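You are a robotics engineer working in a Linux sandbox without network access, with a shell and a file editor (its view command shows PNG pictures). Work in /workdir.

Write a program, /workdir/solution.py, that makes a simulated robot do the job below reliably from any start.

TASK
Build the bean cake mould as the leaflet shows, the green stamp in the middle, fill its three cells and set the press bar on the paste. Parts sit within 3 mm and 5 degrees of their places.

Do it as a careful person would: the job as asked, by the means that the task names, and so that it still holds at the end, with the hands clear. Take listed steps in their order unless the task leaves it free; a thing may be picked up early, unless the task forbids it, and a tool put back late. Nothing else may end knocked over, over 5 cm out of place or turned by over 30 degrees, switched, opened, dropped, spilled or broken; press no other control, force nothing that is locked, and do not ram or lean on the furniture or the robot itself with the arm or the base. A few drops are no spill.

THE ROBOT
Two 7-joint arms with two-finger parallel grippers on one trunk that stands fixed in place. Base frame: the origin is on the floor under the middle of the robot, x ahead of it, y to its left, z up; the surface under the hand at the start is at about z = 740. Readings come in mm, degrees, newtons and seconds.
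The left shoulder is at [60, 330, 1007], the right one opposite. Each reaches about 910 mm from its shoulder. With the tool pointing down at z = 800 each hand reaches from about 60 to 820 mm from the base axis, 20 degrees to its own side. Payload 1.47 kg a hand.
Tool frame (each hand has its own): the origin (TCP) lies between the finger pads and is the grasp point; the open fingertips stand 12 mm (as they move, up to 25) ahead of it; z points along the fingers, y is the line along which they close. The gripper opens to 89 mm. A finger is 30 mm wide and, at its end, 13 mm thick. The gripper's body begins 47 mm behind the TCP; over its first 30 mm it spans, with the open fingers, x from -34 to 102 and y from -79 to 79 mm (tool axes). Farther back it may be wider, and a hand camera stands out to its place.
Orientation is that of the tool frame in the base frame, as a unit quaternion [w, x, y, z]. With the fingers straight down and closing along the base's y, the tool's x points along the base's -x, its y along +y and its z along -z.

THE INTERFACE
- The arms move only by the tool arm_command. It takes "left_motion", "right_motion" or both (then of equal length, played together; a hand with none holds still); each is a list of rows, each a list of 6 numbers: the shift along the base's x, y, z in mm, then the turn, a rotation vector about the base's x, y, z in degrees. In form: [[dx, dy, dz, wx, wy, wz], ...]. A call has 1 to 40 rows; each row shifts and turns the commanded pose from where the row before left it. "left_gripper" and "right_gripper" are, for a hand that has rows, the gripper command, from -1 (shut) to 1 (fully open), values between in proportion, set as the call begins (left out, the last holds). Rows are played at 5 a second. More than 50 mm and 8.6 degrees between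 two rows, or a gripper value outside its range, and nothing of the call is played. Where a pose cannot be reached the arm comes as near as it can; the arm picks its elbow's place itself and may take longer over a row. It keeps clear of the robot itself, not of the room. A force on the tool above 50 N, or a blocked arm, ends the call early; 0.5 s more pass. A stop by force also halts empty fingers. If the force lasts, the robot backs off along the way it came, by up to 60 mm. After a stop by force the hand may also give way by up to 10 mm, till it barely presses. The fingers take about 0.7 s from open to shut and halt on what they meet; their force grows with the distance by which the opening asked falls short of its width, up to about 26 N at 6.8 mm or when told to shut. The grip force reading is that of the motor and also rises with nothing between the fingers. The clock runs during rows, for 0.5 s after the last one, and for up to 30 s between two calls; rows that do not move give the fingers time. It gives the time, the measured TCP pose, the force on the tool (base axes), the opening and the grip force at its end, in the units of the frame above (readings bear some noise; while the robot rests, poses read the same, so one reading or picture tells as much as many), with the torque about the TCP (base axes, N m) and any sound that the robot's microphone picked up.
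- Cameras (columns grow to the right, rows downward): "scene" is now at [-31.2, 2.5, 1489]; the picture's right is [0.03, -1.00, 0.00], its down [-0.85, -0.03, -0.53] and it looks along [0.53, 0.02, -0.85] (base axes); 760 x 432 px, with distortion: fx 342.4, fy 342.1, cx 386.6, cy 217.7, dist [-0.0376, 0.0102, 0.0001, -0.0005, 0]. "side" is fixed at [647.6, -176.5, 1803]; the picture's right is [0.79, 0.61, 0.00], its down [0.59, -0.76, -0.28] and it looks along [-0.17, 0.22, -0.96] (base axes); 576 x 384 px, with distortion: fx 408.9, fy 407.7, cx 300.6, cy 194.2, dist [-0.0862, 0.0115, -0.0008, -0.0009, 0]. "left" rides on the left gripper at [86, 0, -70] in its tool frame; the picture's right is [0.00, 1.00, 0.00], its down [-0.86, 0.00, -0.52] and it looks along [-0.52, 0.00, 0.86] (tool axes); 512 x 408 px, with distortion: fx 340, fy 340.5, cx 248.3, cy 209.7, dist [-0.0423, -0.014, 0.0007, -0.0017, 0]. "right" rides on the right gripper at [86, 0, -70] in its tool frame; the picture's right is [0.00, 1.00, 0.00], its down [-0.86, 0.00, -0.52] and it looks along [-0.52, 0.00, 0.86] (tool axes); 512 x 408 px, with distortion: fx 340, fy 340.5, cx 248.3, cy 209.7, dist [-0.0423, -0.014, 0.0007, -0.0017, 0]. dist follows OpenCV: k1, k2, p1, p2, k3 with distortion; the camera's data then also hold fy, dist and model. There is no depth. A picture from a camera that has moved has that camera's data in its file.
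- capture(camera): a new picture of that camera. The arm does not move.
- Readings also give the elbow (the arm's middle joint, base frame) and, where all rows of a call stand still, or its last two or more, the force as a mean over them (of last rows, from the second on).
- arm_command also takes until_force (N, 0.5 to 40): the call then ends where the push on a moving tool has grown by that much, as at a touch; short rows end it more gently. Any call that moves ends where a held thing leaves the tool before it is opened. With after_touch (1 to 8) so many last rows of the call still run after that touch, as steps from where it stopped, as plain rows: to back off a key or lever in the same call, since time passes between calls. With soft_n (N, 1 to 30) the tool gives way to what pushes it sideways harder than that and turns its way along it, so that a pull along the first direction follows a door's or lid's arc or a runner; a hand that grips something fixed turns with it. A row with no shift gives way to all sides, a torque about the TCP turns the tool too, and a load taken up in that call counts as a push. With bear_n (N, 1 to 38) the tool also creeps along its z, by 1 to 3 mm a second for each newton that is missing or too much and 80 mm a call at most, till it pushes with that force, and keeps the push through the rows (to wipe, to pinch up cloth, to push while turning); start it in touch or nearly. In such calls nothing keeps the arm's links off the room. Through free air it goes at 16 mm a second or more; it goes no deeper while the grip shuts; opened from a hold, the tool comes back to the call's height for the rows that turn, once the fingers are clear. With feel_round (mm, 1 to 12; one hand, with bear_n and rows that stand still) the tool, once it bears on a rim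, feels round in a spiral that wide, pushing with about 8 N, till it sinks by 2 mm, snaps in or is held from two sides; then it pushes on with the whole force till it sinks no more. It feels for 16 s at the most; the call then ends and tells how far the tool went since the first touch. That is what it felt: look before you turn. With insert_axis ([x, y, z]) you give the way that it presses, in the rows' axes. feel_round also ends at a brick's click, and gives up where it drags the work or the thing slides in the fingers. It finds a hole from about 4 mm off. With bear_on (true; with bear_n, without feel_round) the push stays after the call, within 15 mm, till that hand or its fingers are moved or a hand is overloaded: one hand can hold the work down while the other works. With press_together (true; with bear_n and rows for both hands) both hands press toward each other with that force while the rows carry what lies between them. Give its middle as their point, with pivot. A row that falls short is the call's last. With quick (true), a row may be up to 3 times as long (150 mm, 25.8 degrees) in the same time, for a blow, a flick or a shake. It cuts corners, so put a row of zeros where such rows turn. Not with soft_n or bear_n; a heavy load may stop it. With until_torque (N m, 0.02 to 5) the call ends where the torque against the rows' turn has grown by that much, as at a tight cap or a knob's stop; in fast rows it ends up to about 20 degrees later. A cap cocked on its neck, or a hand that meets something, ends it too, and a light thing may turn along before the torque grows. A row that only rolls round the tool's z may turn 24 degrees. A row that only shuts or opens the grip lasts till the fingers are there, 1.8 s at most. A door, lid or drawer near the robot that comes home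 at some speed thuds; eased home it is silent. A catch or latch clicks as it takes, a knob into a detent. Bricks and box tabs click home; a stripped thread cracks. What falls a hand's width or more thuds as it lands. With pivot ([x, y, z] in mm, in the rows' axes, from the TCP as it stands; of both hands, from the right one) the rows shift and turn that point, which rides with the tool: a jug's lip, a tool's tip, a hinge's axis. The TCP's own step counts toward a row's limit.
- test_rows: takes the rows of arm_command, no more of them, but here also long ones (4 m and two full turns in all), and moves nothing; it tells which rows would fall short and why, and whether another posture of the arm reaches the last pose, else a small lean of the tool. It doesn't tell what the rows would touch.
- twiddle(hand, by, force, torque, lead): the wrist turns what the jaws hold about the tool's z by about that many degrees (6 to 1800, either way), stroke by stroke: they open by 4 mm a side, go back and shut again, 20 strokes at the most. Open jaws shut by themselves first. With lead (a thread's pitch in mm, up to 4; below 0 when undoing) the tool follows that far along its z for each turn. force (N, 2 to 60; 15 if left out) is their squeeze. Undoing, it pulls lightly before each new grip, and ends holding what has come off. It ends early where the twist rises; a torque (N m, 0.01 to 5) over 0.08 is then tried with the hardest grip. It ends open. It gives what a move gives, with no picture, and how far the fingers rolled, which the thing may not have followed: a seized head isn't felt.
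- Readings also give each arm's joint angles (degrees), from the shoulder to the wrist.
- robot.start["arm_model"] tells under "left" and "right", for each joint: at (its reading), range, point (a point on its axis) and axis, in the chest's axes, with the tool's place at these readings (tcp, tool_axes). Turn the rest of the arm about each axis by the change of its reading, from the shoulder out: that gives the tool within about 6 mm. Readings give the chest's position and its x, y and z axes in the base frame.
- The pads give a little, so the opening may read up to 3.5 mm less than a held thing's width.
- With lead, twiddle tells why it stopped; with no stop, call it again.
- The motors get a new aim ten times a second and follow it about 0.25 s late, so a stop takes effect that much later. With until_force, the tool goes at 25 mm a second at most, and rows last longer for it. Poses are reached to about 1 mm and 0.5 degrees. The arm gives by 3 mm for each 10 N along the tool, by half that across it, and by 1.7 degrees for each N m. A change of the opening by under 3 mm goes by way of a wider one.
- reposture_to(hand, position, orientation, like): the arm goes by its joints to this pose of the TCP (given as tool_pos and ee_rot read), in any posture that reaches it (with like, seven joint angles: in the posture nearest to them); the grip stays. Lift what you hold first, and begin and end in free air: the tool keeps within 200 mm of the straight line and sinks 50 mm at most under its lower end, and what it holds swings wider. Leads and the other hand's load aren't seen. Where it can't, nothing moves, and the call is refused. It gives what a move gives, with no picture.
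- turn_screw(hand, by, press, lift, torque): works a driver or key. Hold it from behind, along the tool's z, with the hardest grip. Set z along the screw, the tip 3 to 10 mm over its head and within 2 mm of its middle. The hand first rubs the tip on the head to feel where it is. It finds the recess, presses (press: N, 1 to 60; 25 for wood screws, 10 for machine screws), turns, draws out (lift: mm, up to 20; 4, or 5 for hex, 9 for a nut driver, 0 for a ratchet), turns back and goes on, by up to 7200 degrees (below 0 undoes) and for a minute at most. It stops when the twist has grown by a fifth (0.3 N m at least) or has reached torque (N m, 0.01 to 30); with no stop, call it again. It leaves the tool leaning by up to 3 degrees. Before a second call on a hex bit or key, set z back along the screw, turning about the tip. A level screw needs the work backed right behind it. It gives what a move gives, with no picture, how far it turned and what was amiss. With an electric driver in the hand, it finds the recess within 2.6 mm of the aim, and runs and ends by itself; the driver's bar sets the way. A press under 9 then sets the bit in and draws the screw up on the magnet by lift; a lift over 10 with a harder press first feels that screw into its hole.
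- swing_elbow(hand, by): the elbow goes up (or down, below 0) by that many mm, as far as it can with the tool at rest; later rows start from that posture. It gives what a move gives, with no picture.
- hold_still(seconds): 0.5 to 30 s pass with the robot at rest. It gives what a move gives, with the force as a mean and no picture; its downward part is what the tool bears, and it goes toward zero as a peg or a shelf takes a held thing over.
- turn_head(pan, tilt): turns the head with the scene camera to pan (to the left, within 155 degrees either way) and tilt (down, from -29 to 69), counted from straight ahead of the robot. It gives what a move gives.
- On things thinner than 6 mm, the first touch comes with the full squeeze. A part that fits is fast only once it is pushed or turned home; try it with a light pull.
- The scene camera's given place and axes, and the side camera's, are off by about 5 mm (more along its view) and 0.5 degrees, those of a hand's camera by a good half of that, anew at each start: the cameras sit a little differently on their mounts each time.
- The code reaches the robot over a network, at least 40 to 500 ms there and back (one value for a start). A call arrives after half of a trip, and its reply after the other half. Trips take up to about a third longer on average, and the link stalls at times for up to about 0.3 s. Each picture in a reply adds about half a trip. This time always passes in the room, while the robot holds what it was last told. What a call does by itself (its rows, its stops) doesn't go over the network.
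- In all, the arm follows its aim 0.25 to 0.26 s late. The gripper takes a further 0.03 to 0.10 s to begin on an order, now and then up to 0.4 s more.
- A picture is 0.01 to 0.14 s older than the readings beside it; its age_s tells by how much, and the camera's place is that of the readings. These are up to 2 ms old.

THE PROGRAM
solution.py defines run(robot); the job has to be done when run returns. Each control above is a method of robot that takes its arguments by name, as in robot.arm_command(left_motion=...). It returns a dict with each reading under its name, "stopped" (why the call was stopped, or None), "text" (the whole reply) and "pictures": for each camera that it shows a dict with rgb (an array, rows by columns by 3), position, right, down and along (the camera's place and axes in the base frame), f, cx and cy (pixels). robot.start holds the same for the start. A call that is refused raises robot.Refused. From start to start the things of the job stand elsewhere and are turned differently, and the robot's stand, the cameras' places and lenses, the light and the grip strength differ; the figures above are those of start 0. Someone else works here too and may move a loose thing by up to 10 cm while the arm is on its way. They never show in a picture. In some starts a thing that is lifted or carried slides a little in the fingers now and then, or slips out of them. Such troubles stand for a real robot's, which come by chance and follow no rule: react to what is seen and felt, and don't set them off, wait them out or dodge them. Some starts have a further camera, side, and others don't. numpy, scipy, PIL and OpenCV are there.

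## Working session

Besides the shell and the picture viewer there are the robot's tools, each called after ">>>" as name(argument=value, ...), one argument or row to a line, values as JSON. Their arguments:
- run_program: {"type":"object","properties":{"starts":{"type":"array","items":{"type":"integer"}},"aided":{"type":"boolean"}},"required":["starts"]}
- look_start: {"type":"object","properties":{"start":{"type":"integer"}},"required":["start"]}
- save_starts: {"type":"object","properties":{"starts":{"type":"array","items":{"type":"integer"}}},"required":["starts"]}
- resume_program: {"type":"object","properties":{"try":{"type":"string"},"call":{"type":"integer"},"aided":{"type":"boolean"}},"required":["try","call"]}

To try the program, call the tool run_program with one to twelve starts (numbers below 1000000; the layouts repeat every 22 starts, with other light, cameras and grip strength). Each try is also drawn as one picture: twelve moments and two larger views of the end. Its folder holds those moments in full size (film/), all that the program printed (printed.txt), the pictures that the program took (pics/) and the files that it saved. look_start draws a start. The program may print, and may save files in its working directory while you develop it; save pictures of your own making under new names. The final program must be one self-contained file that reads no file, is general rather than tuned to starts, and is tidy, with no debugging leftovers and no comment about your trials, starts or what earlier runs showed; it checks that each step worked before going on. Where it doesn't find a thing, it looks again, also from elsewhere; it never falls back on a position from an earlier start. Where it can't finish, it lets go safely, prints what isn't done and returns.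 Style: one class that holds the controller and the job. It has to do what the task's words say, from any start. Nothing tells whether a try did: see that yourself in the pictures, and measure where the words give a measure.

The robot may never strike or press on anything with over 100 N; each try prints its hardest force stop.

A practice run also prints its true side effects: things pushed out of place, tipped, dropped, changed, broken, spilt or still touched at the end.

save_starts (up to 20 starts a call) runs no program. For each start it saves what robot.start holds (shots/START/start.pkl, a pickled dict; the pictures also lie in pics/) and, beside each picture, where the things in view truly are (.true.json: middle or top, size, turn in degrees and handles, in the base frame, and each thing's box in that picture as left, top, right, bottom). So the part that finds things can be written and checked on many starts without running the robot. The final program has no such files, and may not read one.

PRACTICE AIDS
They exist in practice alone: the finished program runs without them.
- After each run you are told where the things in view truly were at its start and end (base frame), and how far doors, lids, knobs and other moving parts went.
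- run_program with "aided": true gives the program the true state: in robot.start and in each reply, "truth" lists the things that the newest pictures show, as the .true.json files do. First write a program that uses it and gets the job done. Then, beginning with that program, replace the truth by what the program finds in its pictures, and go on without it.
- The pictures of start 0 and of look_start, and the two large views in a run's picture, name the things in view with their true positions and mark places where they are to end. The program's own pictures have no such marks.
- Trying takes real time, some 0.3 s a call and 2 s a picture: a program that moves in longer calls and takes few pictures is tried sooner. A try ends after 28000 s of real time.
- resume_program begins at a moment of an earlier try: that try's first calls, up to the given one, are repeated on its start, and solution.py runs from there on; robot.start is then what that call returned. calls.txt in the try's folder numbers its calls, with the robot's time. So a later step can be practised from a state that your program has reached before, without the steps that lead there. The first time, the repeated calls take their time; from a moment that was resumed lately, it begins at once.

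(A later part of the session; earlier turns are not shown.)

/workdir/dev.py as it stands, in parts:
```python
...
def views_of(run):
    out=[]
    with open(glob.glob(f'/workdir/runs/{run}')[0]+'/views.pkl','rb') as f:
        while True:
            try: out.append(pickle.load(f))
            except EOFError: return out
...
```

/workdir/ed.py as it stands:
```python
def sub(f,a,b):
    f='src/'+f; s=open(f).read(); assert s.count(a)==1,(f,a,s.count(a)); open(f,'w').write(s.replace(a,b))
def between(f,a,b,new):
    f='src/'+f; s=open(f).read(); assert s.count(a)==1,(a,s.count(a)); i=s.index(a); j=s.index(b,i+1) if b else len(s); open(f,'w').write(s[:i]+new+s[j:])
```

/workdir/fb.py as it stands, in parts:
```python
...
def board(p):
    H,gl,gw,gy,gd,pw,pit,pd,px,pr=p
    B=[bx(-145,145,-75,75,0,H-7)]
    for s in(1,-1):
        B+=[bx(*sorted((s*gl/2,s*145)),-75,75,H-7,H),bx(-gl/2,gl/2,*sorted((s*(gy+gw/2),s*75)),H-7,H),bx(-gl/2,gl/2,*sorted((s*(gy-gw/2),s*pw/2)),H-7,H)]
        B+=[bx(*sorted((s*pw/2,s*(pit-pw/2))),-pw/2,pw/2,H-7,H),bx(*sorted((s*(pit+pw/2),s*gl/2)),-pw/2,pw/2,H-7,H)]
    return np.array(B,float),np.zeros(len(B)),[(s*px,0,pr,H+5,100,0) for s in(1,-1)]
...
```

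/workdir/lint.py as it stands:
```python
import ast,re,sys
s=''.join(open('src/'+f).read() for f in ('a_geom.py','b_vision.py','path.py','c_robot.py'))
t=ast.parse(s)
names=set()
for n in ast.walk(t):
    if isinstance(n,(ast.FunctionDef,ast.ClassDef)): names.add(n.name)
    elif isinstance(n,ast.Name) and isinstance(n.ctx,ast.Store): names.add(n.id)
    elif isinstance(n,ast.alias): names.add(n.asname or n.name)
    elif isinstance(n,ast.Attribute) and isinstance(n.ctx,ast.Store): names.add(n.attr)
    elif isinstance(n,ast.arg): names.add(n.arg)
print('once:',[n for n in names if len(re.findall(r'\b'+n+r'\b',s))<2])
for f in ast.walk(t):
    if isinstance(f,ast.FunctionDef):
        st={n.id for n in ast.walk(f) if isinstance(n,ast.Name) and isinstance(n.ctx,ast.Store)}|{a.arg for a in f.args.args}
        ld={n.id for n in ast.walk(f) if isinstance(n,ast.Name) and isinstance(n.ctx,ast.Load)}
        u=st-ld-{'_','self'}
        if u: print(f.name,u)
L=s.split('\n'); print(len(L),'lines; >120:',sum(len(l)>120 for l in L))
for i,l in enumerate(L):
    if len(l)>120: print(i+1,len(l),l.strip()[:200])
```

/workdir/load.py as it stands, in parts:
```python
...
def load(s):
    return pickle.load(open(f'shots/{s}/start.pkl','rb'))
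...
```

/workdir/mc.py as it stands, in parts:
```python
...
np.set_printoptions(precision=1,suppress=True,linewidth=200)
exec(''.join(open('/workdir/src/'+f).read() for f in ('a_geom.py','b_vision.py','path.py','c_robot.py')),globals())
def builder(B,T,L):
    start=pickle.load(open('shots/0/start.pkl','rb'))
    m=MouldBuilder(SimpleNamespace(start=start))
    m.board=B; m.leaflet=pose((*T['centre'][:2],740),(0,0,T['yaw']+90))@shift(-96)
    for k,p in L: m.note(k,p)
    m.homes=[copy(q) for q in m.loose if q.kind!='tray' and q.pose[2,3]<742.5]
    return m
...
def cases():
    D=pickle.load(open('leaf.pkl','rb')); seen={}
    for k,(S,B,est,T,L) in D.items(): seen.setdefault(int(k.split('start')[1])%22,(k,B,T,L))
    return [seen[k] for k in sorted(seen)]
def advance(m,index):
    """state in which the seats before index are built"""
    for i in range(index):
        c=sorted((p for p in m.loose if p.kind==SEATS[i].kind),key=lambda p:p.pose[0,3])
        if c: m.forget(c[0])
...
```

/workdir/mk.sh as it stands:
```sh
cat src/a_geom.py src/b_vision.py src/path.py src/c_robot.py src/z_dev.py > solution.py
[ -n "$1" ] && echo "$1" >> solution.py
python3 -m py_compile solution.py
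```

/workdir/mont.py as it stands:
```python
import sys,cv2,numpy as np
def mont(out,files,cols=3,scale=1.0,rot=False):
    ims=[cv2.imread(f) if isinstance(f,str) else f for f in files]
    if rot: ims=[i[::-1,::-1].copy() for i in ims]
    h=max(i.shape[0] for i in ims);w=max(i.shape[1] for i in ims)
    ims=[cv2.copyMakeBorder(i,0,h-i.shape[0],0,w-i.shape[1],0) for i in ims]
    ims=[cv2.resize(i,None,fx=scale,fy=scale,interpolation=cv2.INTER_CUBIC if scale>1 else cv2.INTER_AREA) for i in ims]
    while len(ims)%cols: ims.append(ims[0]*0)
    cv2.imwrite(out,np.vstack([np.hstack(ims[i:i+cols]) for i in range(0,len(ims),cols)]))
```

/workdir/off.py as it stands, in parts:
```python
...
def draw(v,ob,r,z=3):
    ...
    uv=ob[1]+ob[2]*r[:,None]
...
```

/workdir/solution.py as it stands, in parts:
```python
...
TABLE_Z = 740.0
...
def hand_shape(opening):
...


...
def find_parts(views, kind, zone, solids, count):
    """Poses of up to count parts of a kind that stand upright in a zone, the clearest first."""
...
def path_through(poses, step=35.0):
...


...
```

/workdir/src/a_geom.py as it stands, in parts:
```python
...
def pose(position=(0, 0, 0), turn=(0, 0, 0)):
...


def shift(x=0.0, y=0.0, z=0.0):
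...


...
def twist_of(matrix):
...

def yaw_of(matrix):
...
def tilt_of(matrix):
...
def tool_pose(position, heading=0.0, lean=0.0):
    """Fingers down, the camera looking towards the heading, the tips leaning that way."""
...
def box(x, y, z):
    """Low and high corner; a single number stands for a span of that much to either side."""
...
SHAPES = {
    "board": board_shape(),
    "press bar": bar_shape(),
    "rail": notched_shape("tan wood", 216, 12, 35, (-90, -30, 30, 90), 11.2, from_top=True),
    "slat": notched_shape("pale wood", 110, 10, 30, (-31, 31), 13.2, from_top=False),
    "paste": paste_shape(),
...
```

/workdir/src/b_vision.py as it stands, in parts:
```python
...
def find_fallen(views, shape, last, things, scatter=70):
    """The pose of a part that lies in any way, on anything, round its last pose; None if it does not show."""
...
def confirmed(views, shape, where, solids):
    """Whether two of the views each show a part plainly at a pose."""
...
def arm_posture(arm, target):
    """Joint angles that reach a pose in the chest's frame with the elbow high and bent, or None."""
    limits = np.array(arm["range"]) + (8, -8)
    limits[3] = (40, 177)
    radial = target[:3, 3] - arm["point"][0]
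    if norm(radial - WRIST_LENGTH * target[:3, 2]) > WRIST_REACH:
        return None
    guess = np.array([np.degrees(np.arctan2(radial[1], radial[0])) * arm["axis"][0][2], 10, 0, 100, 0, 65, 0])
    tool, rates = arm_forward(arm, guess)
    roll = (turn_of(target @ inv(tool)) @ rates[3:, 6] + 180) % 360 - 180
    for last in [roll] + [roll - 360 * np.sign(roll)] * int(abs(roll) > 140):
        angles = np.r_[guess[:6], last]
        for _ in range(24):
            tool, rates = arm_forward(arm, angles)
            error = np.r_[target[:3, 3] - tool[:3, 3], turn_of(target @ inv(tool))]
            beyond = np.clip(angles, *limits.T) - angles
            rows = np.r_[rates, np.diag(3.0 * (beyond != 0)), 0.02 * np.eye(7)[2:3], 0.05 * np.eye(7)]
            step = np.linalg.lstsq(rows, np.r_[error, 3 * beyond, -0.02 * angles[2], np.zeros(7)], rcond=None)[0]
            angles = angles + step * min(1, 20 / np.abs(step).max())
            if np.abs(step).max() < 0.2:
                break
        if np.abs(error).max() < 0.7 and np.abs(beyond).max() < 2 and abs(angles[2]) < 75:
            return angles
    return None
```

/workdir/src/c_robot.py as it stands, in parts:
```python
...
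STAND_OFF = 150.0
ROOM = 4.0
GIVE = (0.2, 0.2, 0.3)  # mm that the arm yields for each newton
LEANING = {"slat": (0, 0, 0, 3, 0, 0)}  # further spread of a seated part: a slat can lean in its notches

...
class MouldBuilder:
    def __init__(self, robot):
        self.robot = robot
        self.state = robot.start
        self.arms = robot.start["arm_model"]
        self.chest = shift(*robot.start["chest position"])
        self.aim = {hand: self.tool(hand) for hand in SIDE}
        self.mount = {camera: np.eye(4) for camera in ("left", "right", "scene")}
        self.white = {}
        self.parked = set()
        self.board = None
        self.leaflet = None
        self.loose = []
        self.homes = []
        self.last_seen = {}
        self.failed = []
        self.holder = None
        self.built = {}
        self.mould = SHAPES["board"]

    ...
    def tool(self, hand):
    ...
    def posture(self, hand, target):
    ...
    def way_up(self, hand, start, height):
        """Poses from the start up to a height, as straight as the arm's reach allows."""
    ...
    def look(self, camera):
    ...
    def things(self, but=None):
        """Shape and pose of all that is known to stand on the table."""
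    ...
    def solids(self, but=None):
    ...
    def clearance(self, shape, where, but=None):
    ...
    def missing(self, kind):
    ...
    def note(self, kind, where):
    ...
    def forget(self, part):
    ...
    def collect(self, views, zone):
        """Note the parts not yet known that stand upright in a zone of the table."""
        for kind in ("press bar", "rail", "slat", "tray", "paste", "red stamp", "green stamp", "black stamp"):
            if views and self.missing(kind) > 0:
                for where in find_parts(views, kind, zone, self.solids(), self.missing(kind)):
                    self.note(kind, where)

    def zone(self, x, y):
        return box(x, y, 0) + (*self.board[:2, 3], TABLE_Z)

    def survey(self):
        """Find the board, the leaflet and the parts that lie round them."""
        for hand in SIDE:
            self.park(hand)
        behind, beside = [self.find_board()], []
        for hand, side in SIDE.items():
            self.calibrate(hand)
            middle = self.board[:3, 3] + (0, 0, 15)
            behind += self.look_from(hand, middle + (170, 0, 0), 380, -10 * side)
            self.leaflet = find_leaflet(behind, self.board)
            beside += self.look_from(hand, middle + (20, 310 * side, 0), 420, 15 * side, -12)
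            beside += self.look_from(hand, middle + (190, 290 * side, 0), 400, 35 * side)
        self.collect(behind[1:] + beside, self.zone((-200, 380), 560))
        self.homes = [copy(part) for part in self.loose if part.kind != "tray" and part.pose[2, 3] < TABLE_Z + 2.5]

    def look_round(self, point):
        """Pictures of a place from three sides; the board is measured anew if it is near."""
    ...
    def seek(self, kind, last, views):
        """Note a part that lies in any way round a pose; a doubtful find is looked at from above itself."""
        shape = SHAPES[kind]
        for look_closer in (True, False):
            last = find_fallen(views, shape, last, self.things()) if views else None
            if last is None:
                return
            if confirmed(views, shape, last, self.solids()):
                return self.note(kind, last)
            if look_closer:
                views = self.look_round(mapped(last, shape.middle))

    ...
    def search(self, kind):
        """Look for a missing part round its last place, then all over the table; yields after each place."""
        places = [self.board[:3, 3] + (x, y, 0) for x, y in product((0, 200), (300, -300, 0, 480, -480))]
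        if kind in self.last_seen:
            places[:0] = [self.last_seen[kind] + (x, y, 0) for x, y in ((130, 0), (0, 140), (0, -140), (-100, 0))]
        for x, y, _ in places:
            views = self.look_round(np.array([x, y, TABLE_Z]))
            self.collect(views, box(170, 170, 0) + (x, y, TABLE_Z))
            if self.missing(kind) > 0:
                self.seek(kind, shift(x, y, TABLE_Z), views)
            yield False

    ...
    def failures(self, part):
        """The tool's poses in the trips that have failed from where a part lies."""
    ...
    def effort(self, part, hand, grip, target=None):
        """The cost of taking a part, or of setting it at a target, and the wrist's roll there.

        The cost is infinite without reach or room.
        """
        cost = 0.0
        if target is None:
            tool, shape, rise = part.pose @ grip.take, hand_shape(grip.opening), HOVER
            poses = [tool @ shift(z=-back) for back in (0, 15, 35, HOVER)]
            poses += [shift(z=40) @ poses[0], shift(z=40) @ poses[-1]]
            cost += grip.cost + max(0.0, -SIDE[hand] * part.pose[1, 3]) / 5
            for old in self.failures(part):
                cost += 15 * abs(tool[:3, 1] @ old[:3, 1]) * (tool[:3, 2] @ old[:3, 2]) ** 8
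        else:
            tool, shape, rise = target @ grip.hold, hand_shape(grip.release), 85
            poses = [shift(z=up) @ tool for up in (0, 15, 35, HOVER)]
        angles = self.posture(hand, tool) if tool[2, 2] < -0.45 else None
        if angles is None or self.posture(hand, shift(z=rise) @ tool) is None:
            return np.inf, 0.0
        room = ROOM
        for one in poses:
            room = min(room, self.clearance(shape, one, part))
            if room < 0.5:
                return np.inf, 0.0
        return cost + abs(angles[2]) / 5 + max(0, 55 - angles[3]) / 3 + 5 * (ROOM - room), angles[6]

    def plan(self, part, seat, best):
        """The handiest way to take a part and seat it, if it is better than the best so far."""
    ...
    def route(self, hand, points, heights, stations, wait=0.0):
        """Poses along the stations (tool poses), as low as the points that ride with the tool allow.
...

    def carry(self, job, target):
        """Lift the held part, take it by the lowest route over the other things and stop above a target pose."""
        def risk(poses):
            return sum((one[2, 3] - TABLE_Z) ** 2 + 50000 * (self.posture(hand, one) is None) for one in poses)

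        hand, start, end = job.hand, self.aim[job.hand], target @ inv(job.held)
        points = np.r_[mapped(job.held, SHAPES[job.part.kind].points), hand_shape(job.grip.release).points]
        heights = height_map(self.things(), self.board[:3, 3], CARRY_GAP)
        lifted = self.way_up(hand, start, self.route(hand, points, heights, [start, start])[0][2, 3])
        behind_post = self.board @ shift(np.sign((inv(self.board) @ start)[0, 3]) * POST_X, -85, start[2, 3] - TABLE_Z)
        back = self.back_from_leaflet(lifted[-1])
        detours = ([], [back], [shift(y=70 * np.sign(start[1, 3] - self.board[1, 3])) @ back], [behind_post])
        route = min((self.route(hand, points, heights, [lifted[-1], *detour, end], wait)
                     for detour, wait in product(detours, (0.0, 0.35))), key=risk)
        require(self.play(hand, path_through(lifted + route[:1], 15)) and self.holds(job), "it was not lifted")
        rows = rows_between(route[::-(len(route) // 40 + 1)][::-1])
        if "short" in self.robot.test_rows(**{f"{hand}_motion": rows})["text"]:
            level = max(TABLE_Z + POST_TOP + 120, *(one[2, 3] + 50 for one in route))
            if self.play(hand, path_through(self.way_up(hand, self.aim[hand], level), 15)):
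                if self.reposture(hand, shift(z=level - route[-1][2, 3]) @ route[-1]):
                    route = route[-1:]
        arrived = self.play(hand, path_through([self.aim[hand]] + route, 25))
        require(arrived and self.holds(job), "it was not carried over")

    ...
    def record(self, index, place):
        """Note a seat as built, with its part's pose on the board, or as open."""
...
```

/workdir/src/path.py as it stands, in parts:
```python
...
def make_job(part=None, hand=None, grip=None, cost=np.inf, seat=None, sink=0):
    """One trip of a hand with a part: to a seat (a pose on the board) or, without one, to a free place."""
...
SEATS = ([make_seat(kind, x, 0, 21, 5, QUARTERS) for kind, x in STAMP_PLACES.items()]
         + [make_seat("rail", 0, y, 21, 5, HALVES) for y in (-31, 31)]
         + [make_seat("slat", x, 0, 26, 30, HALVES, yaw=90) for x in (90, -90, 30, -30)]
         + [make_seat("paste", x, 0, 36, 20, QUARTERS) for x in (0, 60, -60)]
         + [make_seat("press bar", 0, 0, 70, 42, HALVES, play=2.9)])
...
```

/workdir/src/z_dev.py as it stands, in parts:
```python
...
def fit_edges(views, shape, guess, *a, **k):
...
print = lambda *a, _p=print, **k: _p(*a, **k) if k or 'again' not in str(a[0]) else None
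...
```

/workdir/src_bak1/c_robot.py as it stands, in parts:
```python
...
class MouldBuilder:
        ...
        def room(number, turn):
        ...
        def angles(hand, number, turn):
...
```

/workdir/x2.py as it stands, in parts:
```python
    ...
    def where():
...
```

```bash
cd /workdir && cat > rp.py <<'E'
from mc import *
import json,glob,dev
from mont import mont
V=dev.views_of('029_start1003'); mount={v.camera:inv(v.given)@v.pose for v in V[:16]}
name,B,T,L=('029_start1003',)+tuple(pickle.load(open('leaf.pkl','rb'))['029_start1003'][i] for i in (1,3,4))
m=builder(B,T,[x for x in L if x[0]!='green stamp']); m.mount.update(mount)
class R:
    def capture(s,camera):
        j=json.load(open(s.f[:-3]+'json')); j['rgb']=cv2.imread(s.f)[:,:,::-1]; return {'pictures':{camera:j}}
m.robot=R()
def view(f):
    m.robot.f=f; v=m.look('left' if 'left' in f else 'right'); v.name=f[-13:-4]; return v
def aim(v): return v.given[:3,3]+v.given[:3,2]*(770-v.given[2,3])/v.given[2,2]
def groups():
    F=sorted(glob.glob('runs/028_start1003/pics/*.png'))[22:]; G=[]
    for f in F:
        j=json.load(open(f[:-3]+'json')); p=np.array(j['position']); a=np.array(j['along']); q=p+a*(770-p[2])/a[2]; d=norm(q-p)
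        if G and norm(G[-1][0]-q)<8 and d>200: G[-1][1].append(f)
        else: G.append((q,[f],d))
    return G
if __name__=='__main__':
    ims=[]; done=[]
    for q,fs,d in groups():
        if d<200: print('close',fs[0][-13:],q); continue
        if any(norm(q-o)<10 for o in done): continue
        done.append(q); vs=[view(f) for f in fs[:3]]; n=len(m.loose)
        m.collect(vs,box(170,170,0)+(q[0],q[1],740)); how='collect'
        if m.missing('green stamp'): m.seek('green stamp',shift(q[0],q[1],740),vs) if 0 else None
        if m.missing('green stamp'):
            w=find_fallen(vs,SHAPES['green stamp'],shift(q[0],q[1],740),m.things()); how='fallen'
            if w is not None: how+=str(confirmed(vs,SHAPES['green stamp'],w,m.solids()))
        else: w=m.loose[-1].pose
        m.loose=[p for p in m.loose if p.kind!='green stamp']
        print(vs[0].name,q,len(fs),how,None if w is None else (twist_of(w),[round(fit_edges([v],SHAPES['green stamp'],w,w,[0.01]*6,m.solids(),[0.7])[1],2) for v in vs]),flush=True)
        if w is not None: ims+=[cv2.resize(dev.draw(v,[('green stamp',w)],1),None,fx=.75,fy=.75,interpolation=cv2.INTER_AREA) for v in (vs*3)[:3]]
    mont('m.png',ims,3)
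E
python3 rp.py
```

```text
086_right [ 487.59 -208.49  770.  ] 3 fallen None
097_right [ 616.96 -209.03  770.  ] 3 fallen None
107_right [487.69 -68.15 770.  ] 3 fallen None
118_right [ 488.64 -348.58  770.  ] 3 fallen None
129_right [ 388.13 -208.77  770.  ] 3 fallen None
/141_left [621.95 386.09 770.  ] 3 fallen None
/166_left [620.79  86.99 770.  ] 3 fallen None
/176_left [621.94 566.39 770.  ] 3 fallenFalse (array([ 655.62,  838.71,  761.67, -166.19,   -2.65,    8.02]), [np.float64(0.82), np.float64(0.74), 0.0])
/186_left [642.75 811.44 770.  ] 3 fallenFalse (array([553.17, 833.95, 765.68,  90.14, -13.22,  11.66]), [np.float64(0.68), np.float64(0.36), np.float64(0.54)])
200_right [ 620.7  -393.11  770.  ] 3 fallenFalse (array([ 519.01, -608.39,  774.55,  -26.98,  117.29,   28.31]), [0.0, np.float64(0.7), 0.0])
210_right [ 531.09 -606.77  770.  ] 3 fallenFalse (array([ 613.37, -614.5 ,  756.91,   59.67,   26.87,   45.19]), [np.float64(0.62), np.float64(0.72), np.float64(0.2)])
close 221_right.png [ 598.95 -614.33  770.  ]
close 223_right.png [ 606.16 -625.14  770.  ]
close 225_right.png [ 611.84 -636.73  770.  ]
close 227_right.png [ 614.26 -634.68  770.  ]
235_right [ 606.14 -614.42  770.  ] 3 fallenTrue (array([ 609.8 , -609.59,  770.79,   60.97,   37.6 ,   28.17]), [np.float64(0.73), np.float64(0.73), np.float64(0.45)])
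255_right [ 741.93 -621.09  770.  ] 3 fallenFalse (array([ 598.37, -620.48,  758.92,   80.85,   18.47,   23.44]), [np.float64(0.76), np.float64(0.56), np.float64(0.63)])
268_right [ 595.23 -630.27  770.  ] 3 fallen None
278_right [ 611.75 -480.74  770.  ] 3 fallenFalse (array([ 807.32, -603.67,  772.53, -147.42,  -24.75,   52.93]), [np.float64(0.74), np.float64(0.48), np.float64(0.22)])
287_right [ 769.5  -635.56  770.  ] 3 fallenFalse (array([ 610.45, -542.14,  763.69,  -29.  ,   66.08,   25.26]), [np.float64(0.68), 0.0, 0.0])
308_right [ 721.49 -628.65  770.  ] 3 fallenFalse (array([ 592.91, -623.14,  757.95,   81.12,    8.76,   18.43]), [np.float64(0.65), np.float64(0.66), np.float64(0.39)])
320_right [ 541.9  -633.88  770.  ] 3 fallenFalse (array([ 787.68, -620.43,  774.17,   58.63, -121.42,  -59.54]), [np.float64(0.66), np.float64(0.58), np.float64(0.58)])
330_right [ 848.65 -638.44  770.  ] 2 fallenFalse (array([ 700.31, -600.04,  767.93,  -80.27,  -63.24,  141.23]), [np.float64(0.48), np.float64(0.69)])
338_right [ 718.64 -498.42  770.  ] 3 fallenTrue (array([ 582.46, -629.17,  759.13,   62.63,   37.  ,  -38.76]), [np.float64(0.66), np.float64(0.73), 0.0])
349_right [ 513.63 -590.16  770.  ] 3 fallenFalse (array([ 642.93, -598.97,  763.52,   77.15, -102.58,  -63.81]), [np.float64(0.44), np.float64(0.65), np.float64(0.51)])
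359_right [ 715.47 -776.82  770.  ] 2 fallenFalse (array([ 611.47, -597.44,  762.7 ,   97.64,  -43.69,   79.56]), [np.float64(0.79), 0.0])
close 377_right.png [ 614.59 -612.44  770.  ]
close 410_right.png [ 602.43 -636.03  770.  ]
425_right [ 794.46 -553.45  770.  ] 3 fallenFalse (array([ 753.34, -646.57,  760.57,  -91.91,   71.3 ,   66.15]), [np.float64(0.57), np.float64(0.14), np.float64(0.63)])
438_right [ 735.65 -640.25  770.  ] 3 fallenFalse (array([ 560.37, -645.96,  769.24, -123.35,   16.25,   -6.33]), [np.float64(0.63), np.float64(0.46), np.float64(0.58)])
close 450_right.png [ 597.51 -622.43  770.  ]
close 489_right.png [ 623.63 -625.69  770.  ]
close 505_right.png [ 620.41 -611.2   770.  ]
close 507_right.png [ 632.09 -627.15  770.  ]
close 509_right.png [ 644.66 -633.2   770.  ]
close 511_right.png [ 648.63 -629.77  770.  ]
521_right [ 622.46 -609.33  770.  ] 3 fallenFalse (array([ 611.83, -633.43,  771.02,  -98.15,  -21.16,   30.5 ]), [np.float64(0.77), np.float64(0.39), np.float64(0.21)])
531_right [ 744.65 -604.44  770.  ] 3 fallen None
542_right [ 615.25 -464.    770.  ] 3 fallenFalse (array([ 732.37, -641.97,  773.33, -116.52,   25.69,   10.  ]), [0.0, np.float64(0.82), np.float64(0.14)])
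563_right [ 615.04 -744.63  770.  ] 3 fallenFalse (array([ 635.75, -560.56,  773.42,  157.19,  -13.64,  -54.99]), [np.float64(0.56), 0.0, np.float64(0.55)])
574_right [ 515.54 -604.85  770.  ] 3 fallenFalse (array([ 806.2 , -530.69,  758.62,  145.41,  -40.16,   -7.73]), [np.float64(0.66), 0.0, np.float64(0.67)])
584_right [ 639.15 -574.28  770.  ] 3 fallenFalse (array([ 814.97, -582.52,  758.64,   87.29,  -83.84,  -61.92]), [np.float64(0.24), np.float64(0.62), np.float64(0.59)])
close /647_left.png [550.67 822.72 770.  ]
close /649_left.png [554.92 798.43 770.  ]
/656_left [553.86 824.28 770.  ] 3 fallen None
/667_left [553.11 863.33 770.  ] 3 fallen None
/678_left [682.2  833.99 770.  ] 2 fallenFalse (array([556.17, 808.45, 766.59, -59.81,  59.41,  81.69]), [np.float64(0.46), np.float64(0.69)])
/698_left [553.93 973.9  770.  ] 2 fallenFalse (array([ 552.75,  862.37,  745.02,   -1.6 ,  -16.95, -175.72]), [np.float64(0.69), np.float64(0.62)])
/718_left [552.22 693.91 770.  ] 3 fallenFalse (array([647.25, 840.03, 763.84,  47.89, -68.47,  82.33]), [np.float64(0.51), np.float64(0.49), np.float64(0.63)])
/727_left [647.48 830.54 770.  ] 3 fallen None
/739_left [454.34 833.8  770.  ] 3 fallenFalse (array([638.8 , 844.77, 765.42,  77.37, -73.92, -65.3 ]), [np.float64(0.64), np.float64(0.45), np.float64(0.45)])
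/801_left [560.56 809.23 770.  ] 3 fallen None
close 833_right.png [ 623.54 -621.44  770.  ]
close 848_right.png [ 600.01 -625.88  770.  ]
close 864_right.png [ 803.82 -558.56  770.  ]
```

```bash
cd /workdir && python3 -c "
import cv2
im=cv2.imread('m.png'); h=306
import numpy as np
rows=[im[i*h:(i+1)*h] for i in (0,3,4,10)]
cv2.imwrite('m2.png',np.vstack(rows))"
```

```text
(no output)
```

View /workdir/m2.png

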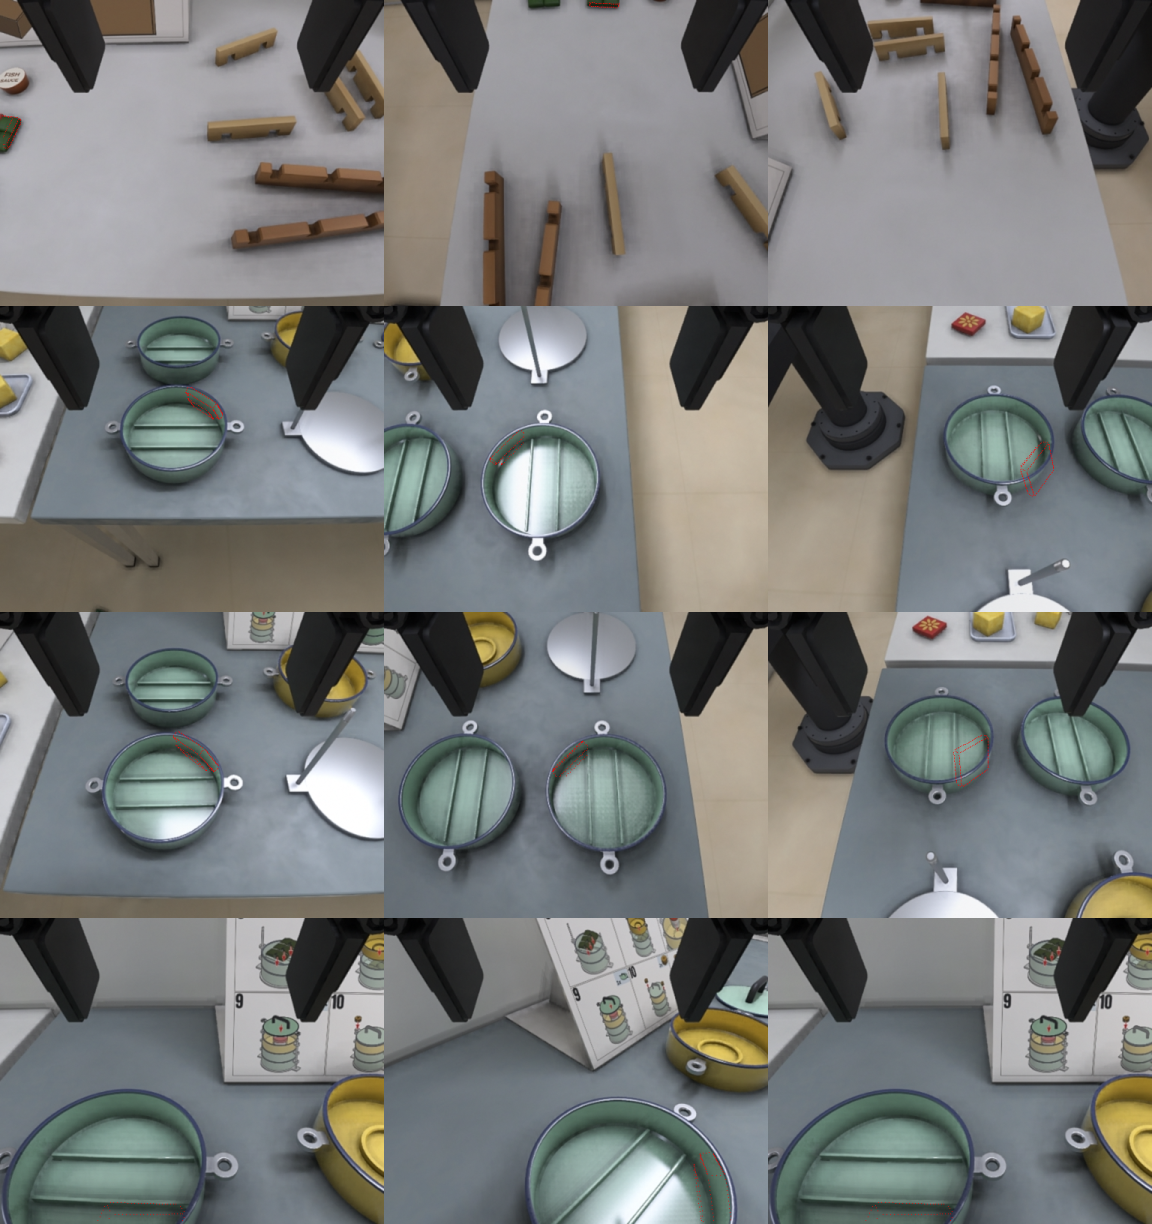

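```bash
cd /workdir && python3 - <<'E'
from ed import *
f='c_robot.py'
sub(f,'''ROOM = 4.0
''','''ROOM = 4.0
WORKPLACE = (-570, 640)  # to the right and left of the board; things beyond belong to other jobs
''')
sub(f,'''        self.leaflet = None
        self.loose = []''','''        self.leaflet = None
        self.workplace = None
        self.loose = []''')
sub(f,'''                for where in find_parts(views, kind, zone, self.solids(), self.missing(kind)):
                    self.note(kind, where)

    def zone(self, x, y):
        return box(x, y, 0) + (*self.board[:2, 3], TABLE_Z)
''','''                for where in filter(self.in_workplace, find_parts(views, kind, zone, self.solids(), self.missing(kind))):
                    self.note(kind, where)

    def in_workplace(self, where):
        return self.workplace[0] < where[1, 3] < self.workplace[1]

    def near_front_edge(self, where):
        return where[0, 3] < self.board[0, 3] - 30
''')
sub(f,'''        self.collect(behind[1:] + beside, self.zone((-200, 380), 560))
''','''        self.workplace = self.board[1, 3] + WORKPLACE
        self.collect(behind[1:] + beside, box((-200, 380), 560, 0) + (*self.board[:2, 3], TABLE_Z))
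''')
sub(f,'''            if last is None:
                return
            if confirmed''','''            if last is None or not self.in_workplace(last):
                return
            if confirmed''')
sub(f,'''        for x, y, _ in places:
            views = self.look_round(np.array([x, y, TABLE_Z]))
''','''        for x, y, _ in places:
            y = np.clip(y, self.workplace[0] + 80, self.workplace[1] - 80)
            views = self.look_round(np.array([x, y, TABLE_Z]))
''')
sub(f,'''            for old in self.failures(part):
''','''            cost += 10 * abs(tool[0, 0]) * self.near_front_edge(part.pose)  # best a finger between part and edge
            for old in self.failures(part):
''')
sub(f,'''    def carry(self, job, target):
''','''    def way_off_table(self, job, height):
        """Poses that lift the held part to a height; from the table's front edge they lead inward if there is room."""
        def free(tool):
            return min(self.clearance(SHAPES[job.part.kind], tool @ job.held),
                       self.clearance(hand_shape(job.grip.release), tool)) > 5

        way = self.way_up(job.hand, self.aim[job.hand], height)
        for inward in (40, 20) if len(way) > 1 and self.near_front_edge(way[0]) else ():
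            slant = [shift(z=10) @ way[0], shift(inward) @ way[-1]]
            if self.posture(job.hand, slant[1]) is not None and all(map(free, path_through(slant, 10))):
                return way[:1] + slant
        return way

    def carry(self, job, target):
''')
sub(f,'''lifted = self.way_up(hand, start, self.route(''','''lifted = self.way_off_table(job, self.route(''')
E
sh mk.sh; python3 lint.py; awk 'length>120' solution.py | head -3 | cut -c1-140
```

```text
once: ['__init__']
1687 lines; >120: 1
1108 121 for where in filter(self.in_workplace, find_parts(views, kind, zone, self.solids(), self.missing(kind))):
                for where in filter(self.in_workplace, find_parts(views, kind, zone, self.solids(), self.missing(kind))):
                if out.get('stopped') and 'as much as was asked' not in t or 'out of reach' in t or 'sound' in t.lower() or 'heard' in t:
                    log(f'  #{CALLS[0]} {name}:', ' | '.join(l for l in t.split('\n') if not l.startswith(('left_', 'right_', 'chest', 'head
```

```bash
cd /workdir && python3 - <<'E'
from ed import *
sub('c_robot.py','''                for where in filter(self.in_workplace, find_parts(views, kind, zone, self.solids(), self.missing(kind))):
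''','''                found = find_parts(views, kind, zone, self.solids(), self.missing(kind))
                for where in filter(self.in_workplace, found):
''')
E
sed -i 's/    m.board=B; /    m.board=B; m.workplace=B[1,3]+WORKPLACE; /' mc.py
cat > x3.py <<'E'
from mc import *
for name,B,T,L in cases()[::3]:
    m=builder(B,T,L); out=[]
    for i,seat in enumerate(SEATS):
        j=make_job()
        for p in sorted((p for p in m.loose if p.kind==seat.kind),key=lambda p:p.pose[0,3]): j=m.plan(p,seat,j)
        if not j.part: out.append('none'); continue
        t=j.part.pose@j.grip.take; m.forget(j.part); m.aim[j.hand]=t
        if m.near_front_edge(t):
            w=m.way_off_table(j,t[2,3]+60); out.append(f'{seat.kind[:5]} {t[0,3]-B[0,3]:.0f} cam{yaw_of(t):.0f} l{180-tilt_of(t):.0f} in{w[-1][0,3]-t[0,3]:.0f}')
        m.record(i,seat.places[0])
    print(name,out,flush=True)
E
OMP_NUM_THREADS=1 python3 x3.py; sh mk.sh; python3 lint.py
```

```text
026_start66 ['green -106 cam102 l0 in40', 'red s -87 cam-123 l6 in40', 'black -73 cam109 l0 in40', 'slat -87 cam-116 l24 in40']
027_start69 ['red s -57 cam-142 l0 in40', 'rail -75 cam88 l0 in40']
027_start72 ['green -57 cam59 l0 in20', 'black -77 cam74 l6 in40', 'rail -73 cam79 l0 in40', 'paste -54 cam60 l8 in40']
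021_start53 ['green -72 cam105 l0 in40', 'red s -74 cam-69 l0 in40', 'black -88 cam119 l0 in11', 'rail -35 cam-90 l0 in40', 'rail -102 cam-73 l0 in40']
021_start56 ['green -63 cam113 l0 in40', 'red s -125 cam-74 l0 in40', 'black -93 cam89 l0 in30', 'rail -141 cam-90 l0 in40', 'slat -34 cam-48 l24 in40', 'slat -51 cam-73 l0 in40']
026_start59 ['green -53 cam-122 l0 in40', 'red s -56 cam-146 l0 in20', 'black -108 cam94 l0 in40', 'rail -55 cam-94 l0 in40']
026_start62 []
026_start65 ['green -47 cam-119 l0 in40', 'red s -62 cam-99 l0 in40', 'black -41 cam-80 l6 in40', 'rail -37 cam-93 l0 in20']
once: ['__init__']
1688 lines; >120: 0
```

```bash
cd /workdir && cat > x4.py <<'E'
from mc import *
for name,B,T,L in [c for c in cases() if c[0][-2:] in('53','56')]:
    m=builder(B,T,L); advance(m,2); seat=SEATS[2]; p=[p for p in m.loose if p.kind==seat.kind][0]
    j=m.plan(p,seat,make_job()); t=p.pose@j.grip.take
    print(name,twist_of(t)[:3],m.arms['right']['range'])
    for z in range(0,91,15): print(z,m.posture(j.hand,shift(z=z)@t))
    print([w[:3,3]-t[:3,3] for w in m.way_up(j.hand,t,t[2,3]+60)])
E
OMP_NUM_THREADS=1 python3 x4.py
```

```text
021_start53 [ 491.1 -429.   770.5] [[-175.0, 175.0], [-116.0, 118.0], [-175.0, 175.0], [-3.0, 181.0], [-175.0, 175.0], [-95.0, 178.0], [-175.0, 175.0]]
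0 [ -12.9   15.4    0.   134.7   -0.    29.9 -131.8]
15 [ -12.9   13.1    0.   134.6   -0.    32.3 -131.8]
30 None
45 [ -12.9    8.9    0.   133.9   -0.    37.2 -131.8]
60 [ -12.9    7.     0.   133.3   -0.    39.7 -131.8]
75 [ -12.9    5.2    0.   132.6   -0.    42.2 -131.8]
90 [ -12.9    3.5    0.   131.8   -0.    44.7 -131.8]
[array([0., 0., 0.]), array([-29.2,   6.7,  30. ]), array([-29.2,   6.7,  60. ])]
021_start56 [ 474.  -406.6  770.5] [[-175.0, 175.0], [-116.0, 118.0], [-175.0, 175.0], [-3.0, 181.0], [-175.0, 175.0], [-95.0, 178.0], [-175.0, 175.0]]
0 [-10.5  12.4   0.  139.3  -0.   28.4 -99.1]
15 [-10.5  10.    0.  139.1  -0.   30.9 -99.1]
30 None
45 [-10.5   5.5   0.  138.4  -0.   36.1 -99.1]
60 [-10.5   3.5   0.  137.8   0.   38.7 -99.1]
75 [-10.5   1.6   0.  137.1   0.   41.3 -99.1]
90 [-10.5  -0.2   0.  136.3   0.   44.  -99.1]
[array([0., 0., 0.]), array([-9.8,  1.8, 30. ]), array([-9.8,  1.8, 60. ])]
```

```bash
cd /workdir && cat > x5.py <<'E'
from mc import *
name,B,T,L=cases()[0]; m=builder(B,T,L); rng=np.random.default_rng(0); t=time.time()
R=[m.posture('right',tool_pose((rng.uniform(380,900),rng.uniform(-550,150),rng.uniform(760,950)),rng.uniform(-180,180),rng.uniform(-20,30))) for _ in range(1500)]
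print(sum(r is None for r in R),time.time()-t)
E
export OMP_NUM_THREADS=1; python3 x5.py; python3 - <<'E'
from ed import *
sub('b_vision.py','''            if np.abs(step).max() < 0.2:
                break
        if np.abs(error).max() < 0.7 and np.abs(beyond).max() < 2 and abs(angles[2]) < 75:
''','''            reached = np.abs(error).max() < 0.7
            if np.abs(step).max() < (0.2 if reached else 0.02):
                break
        if reached and np.abs(beyond).max() < 2 and abs(angles[2]) < 75:
''')
E
python3 x5.py; python3 x4.py | grep -c None; sh mk.sh
```

```text
511 8.45895528793335
499 7.061982870101929
0
```

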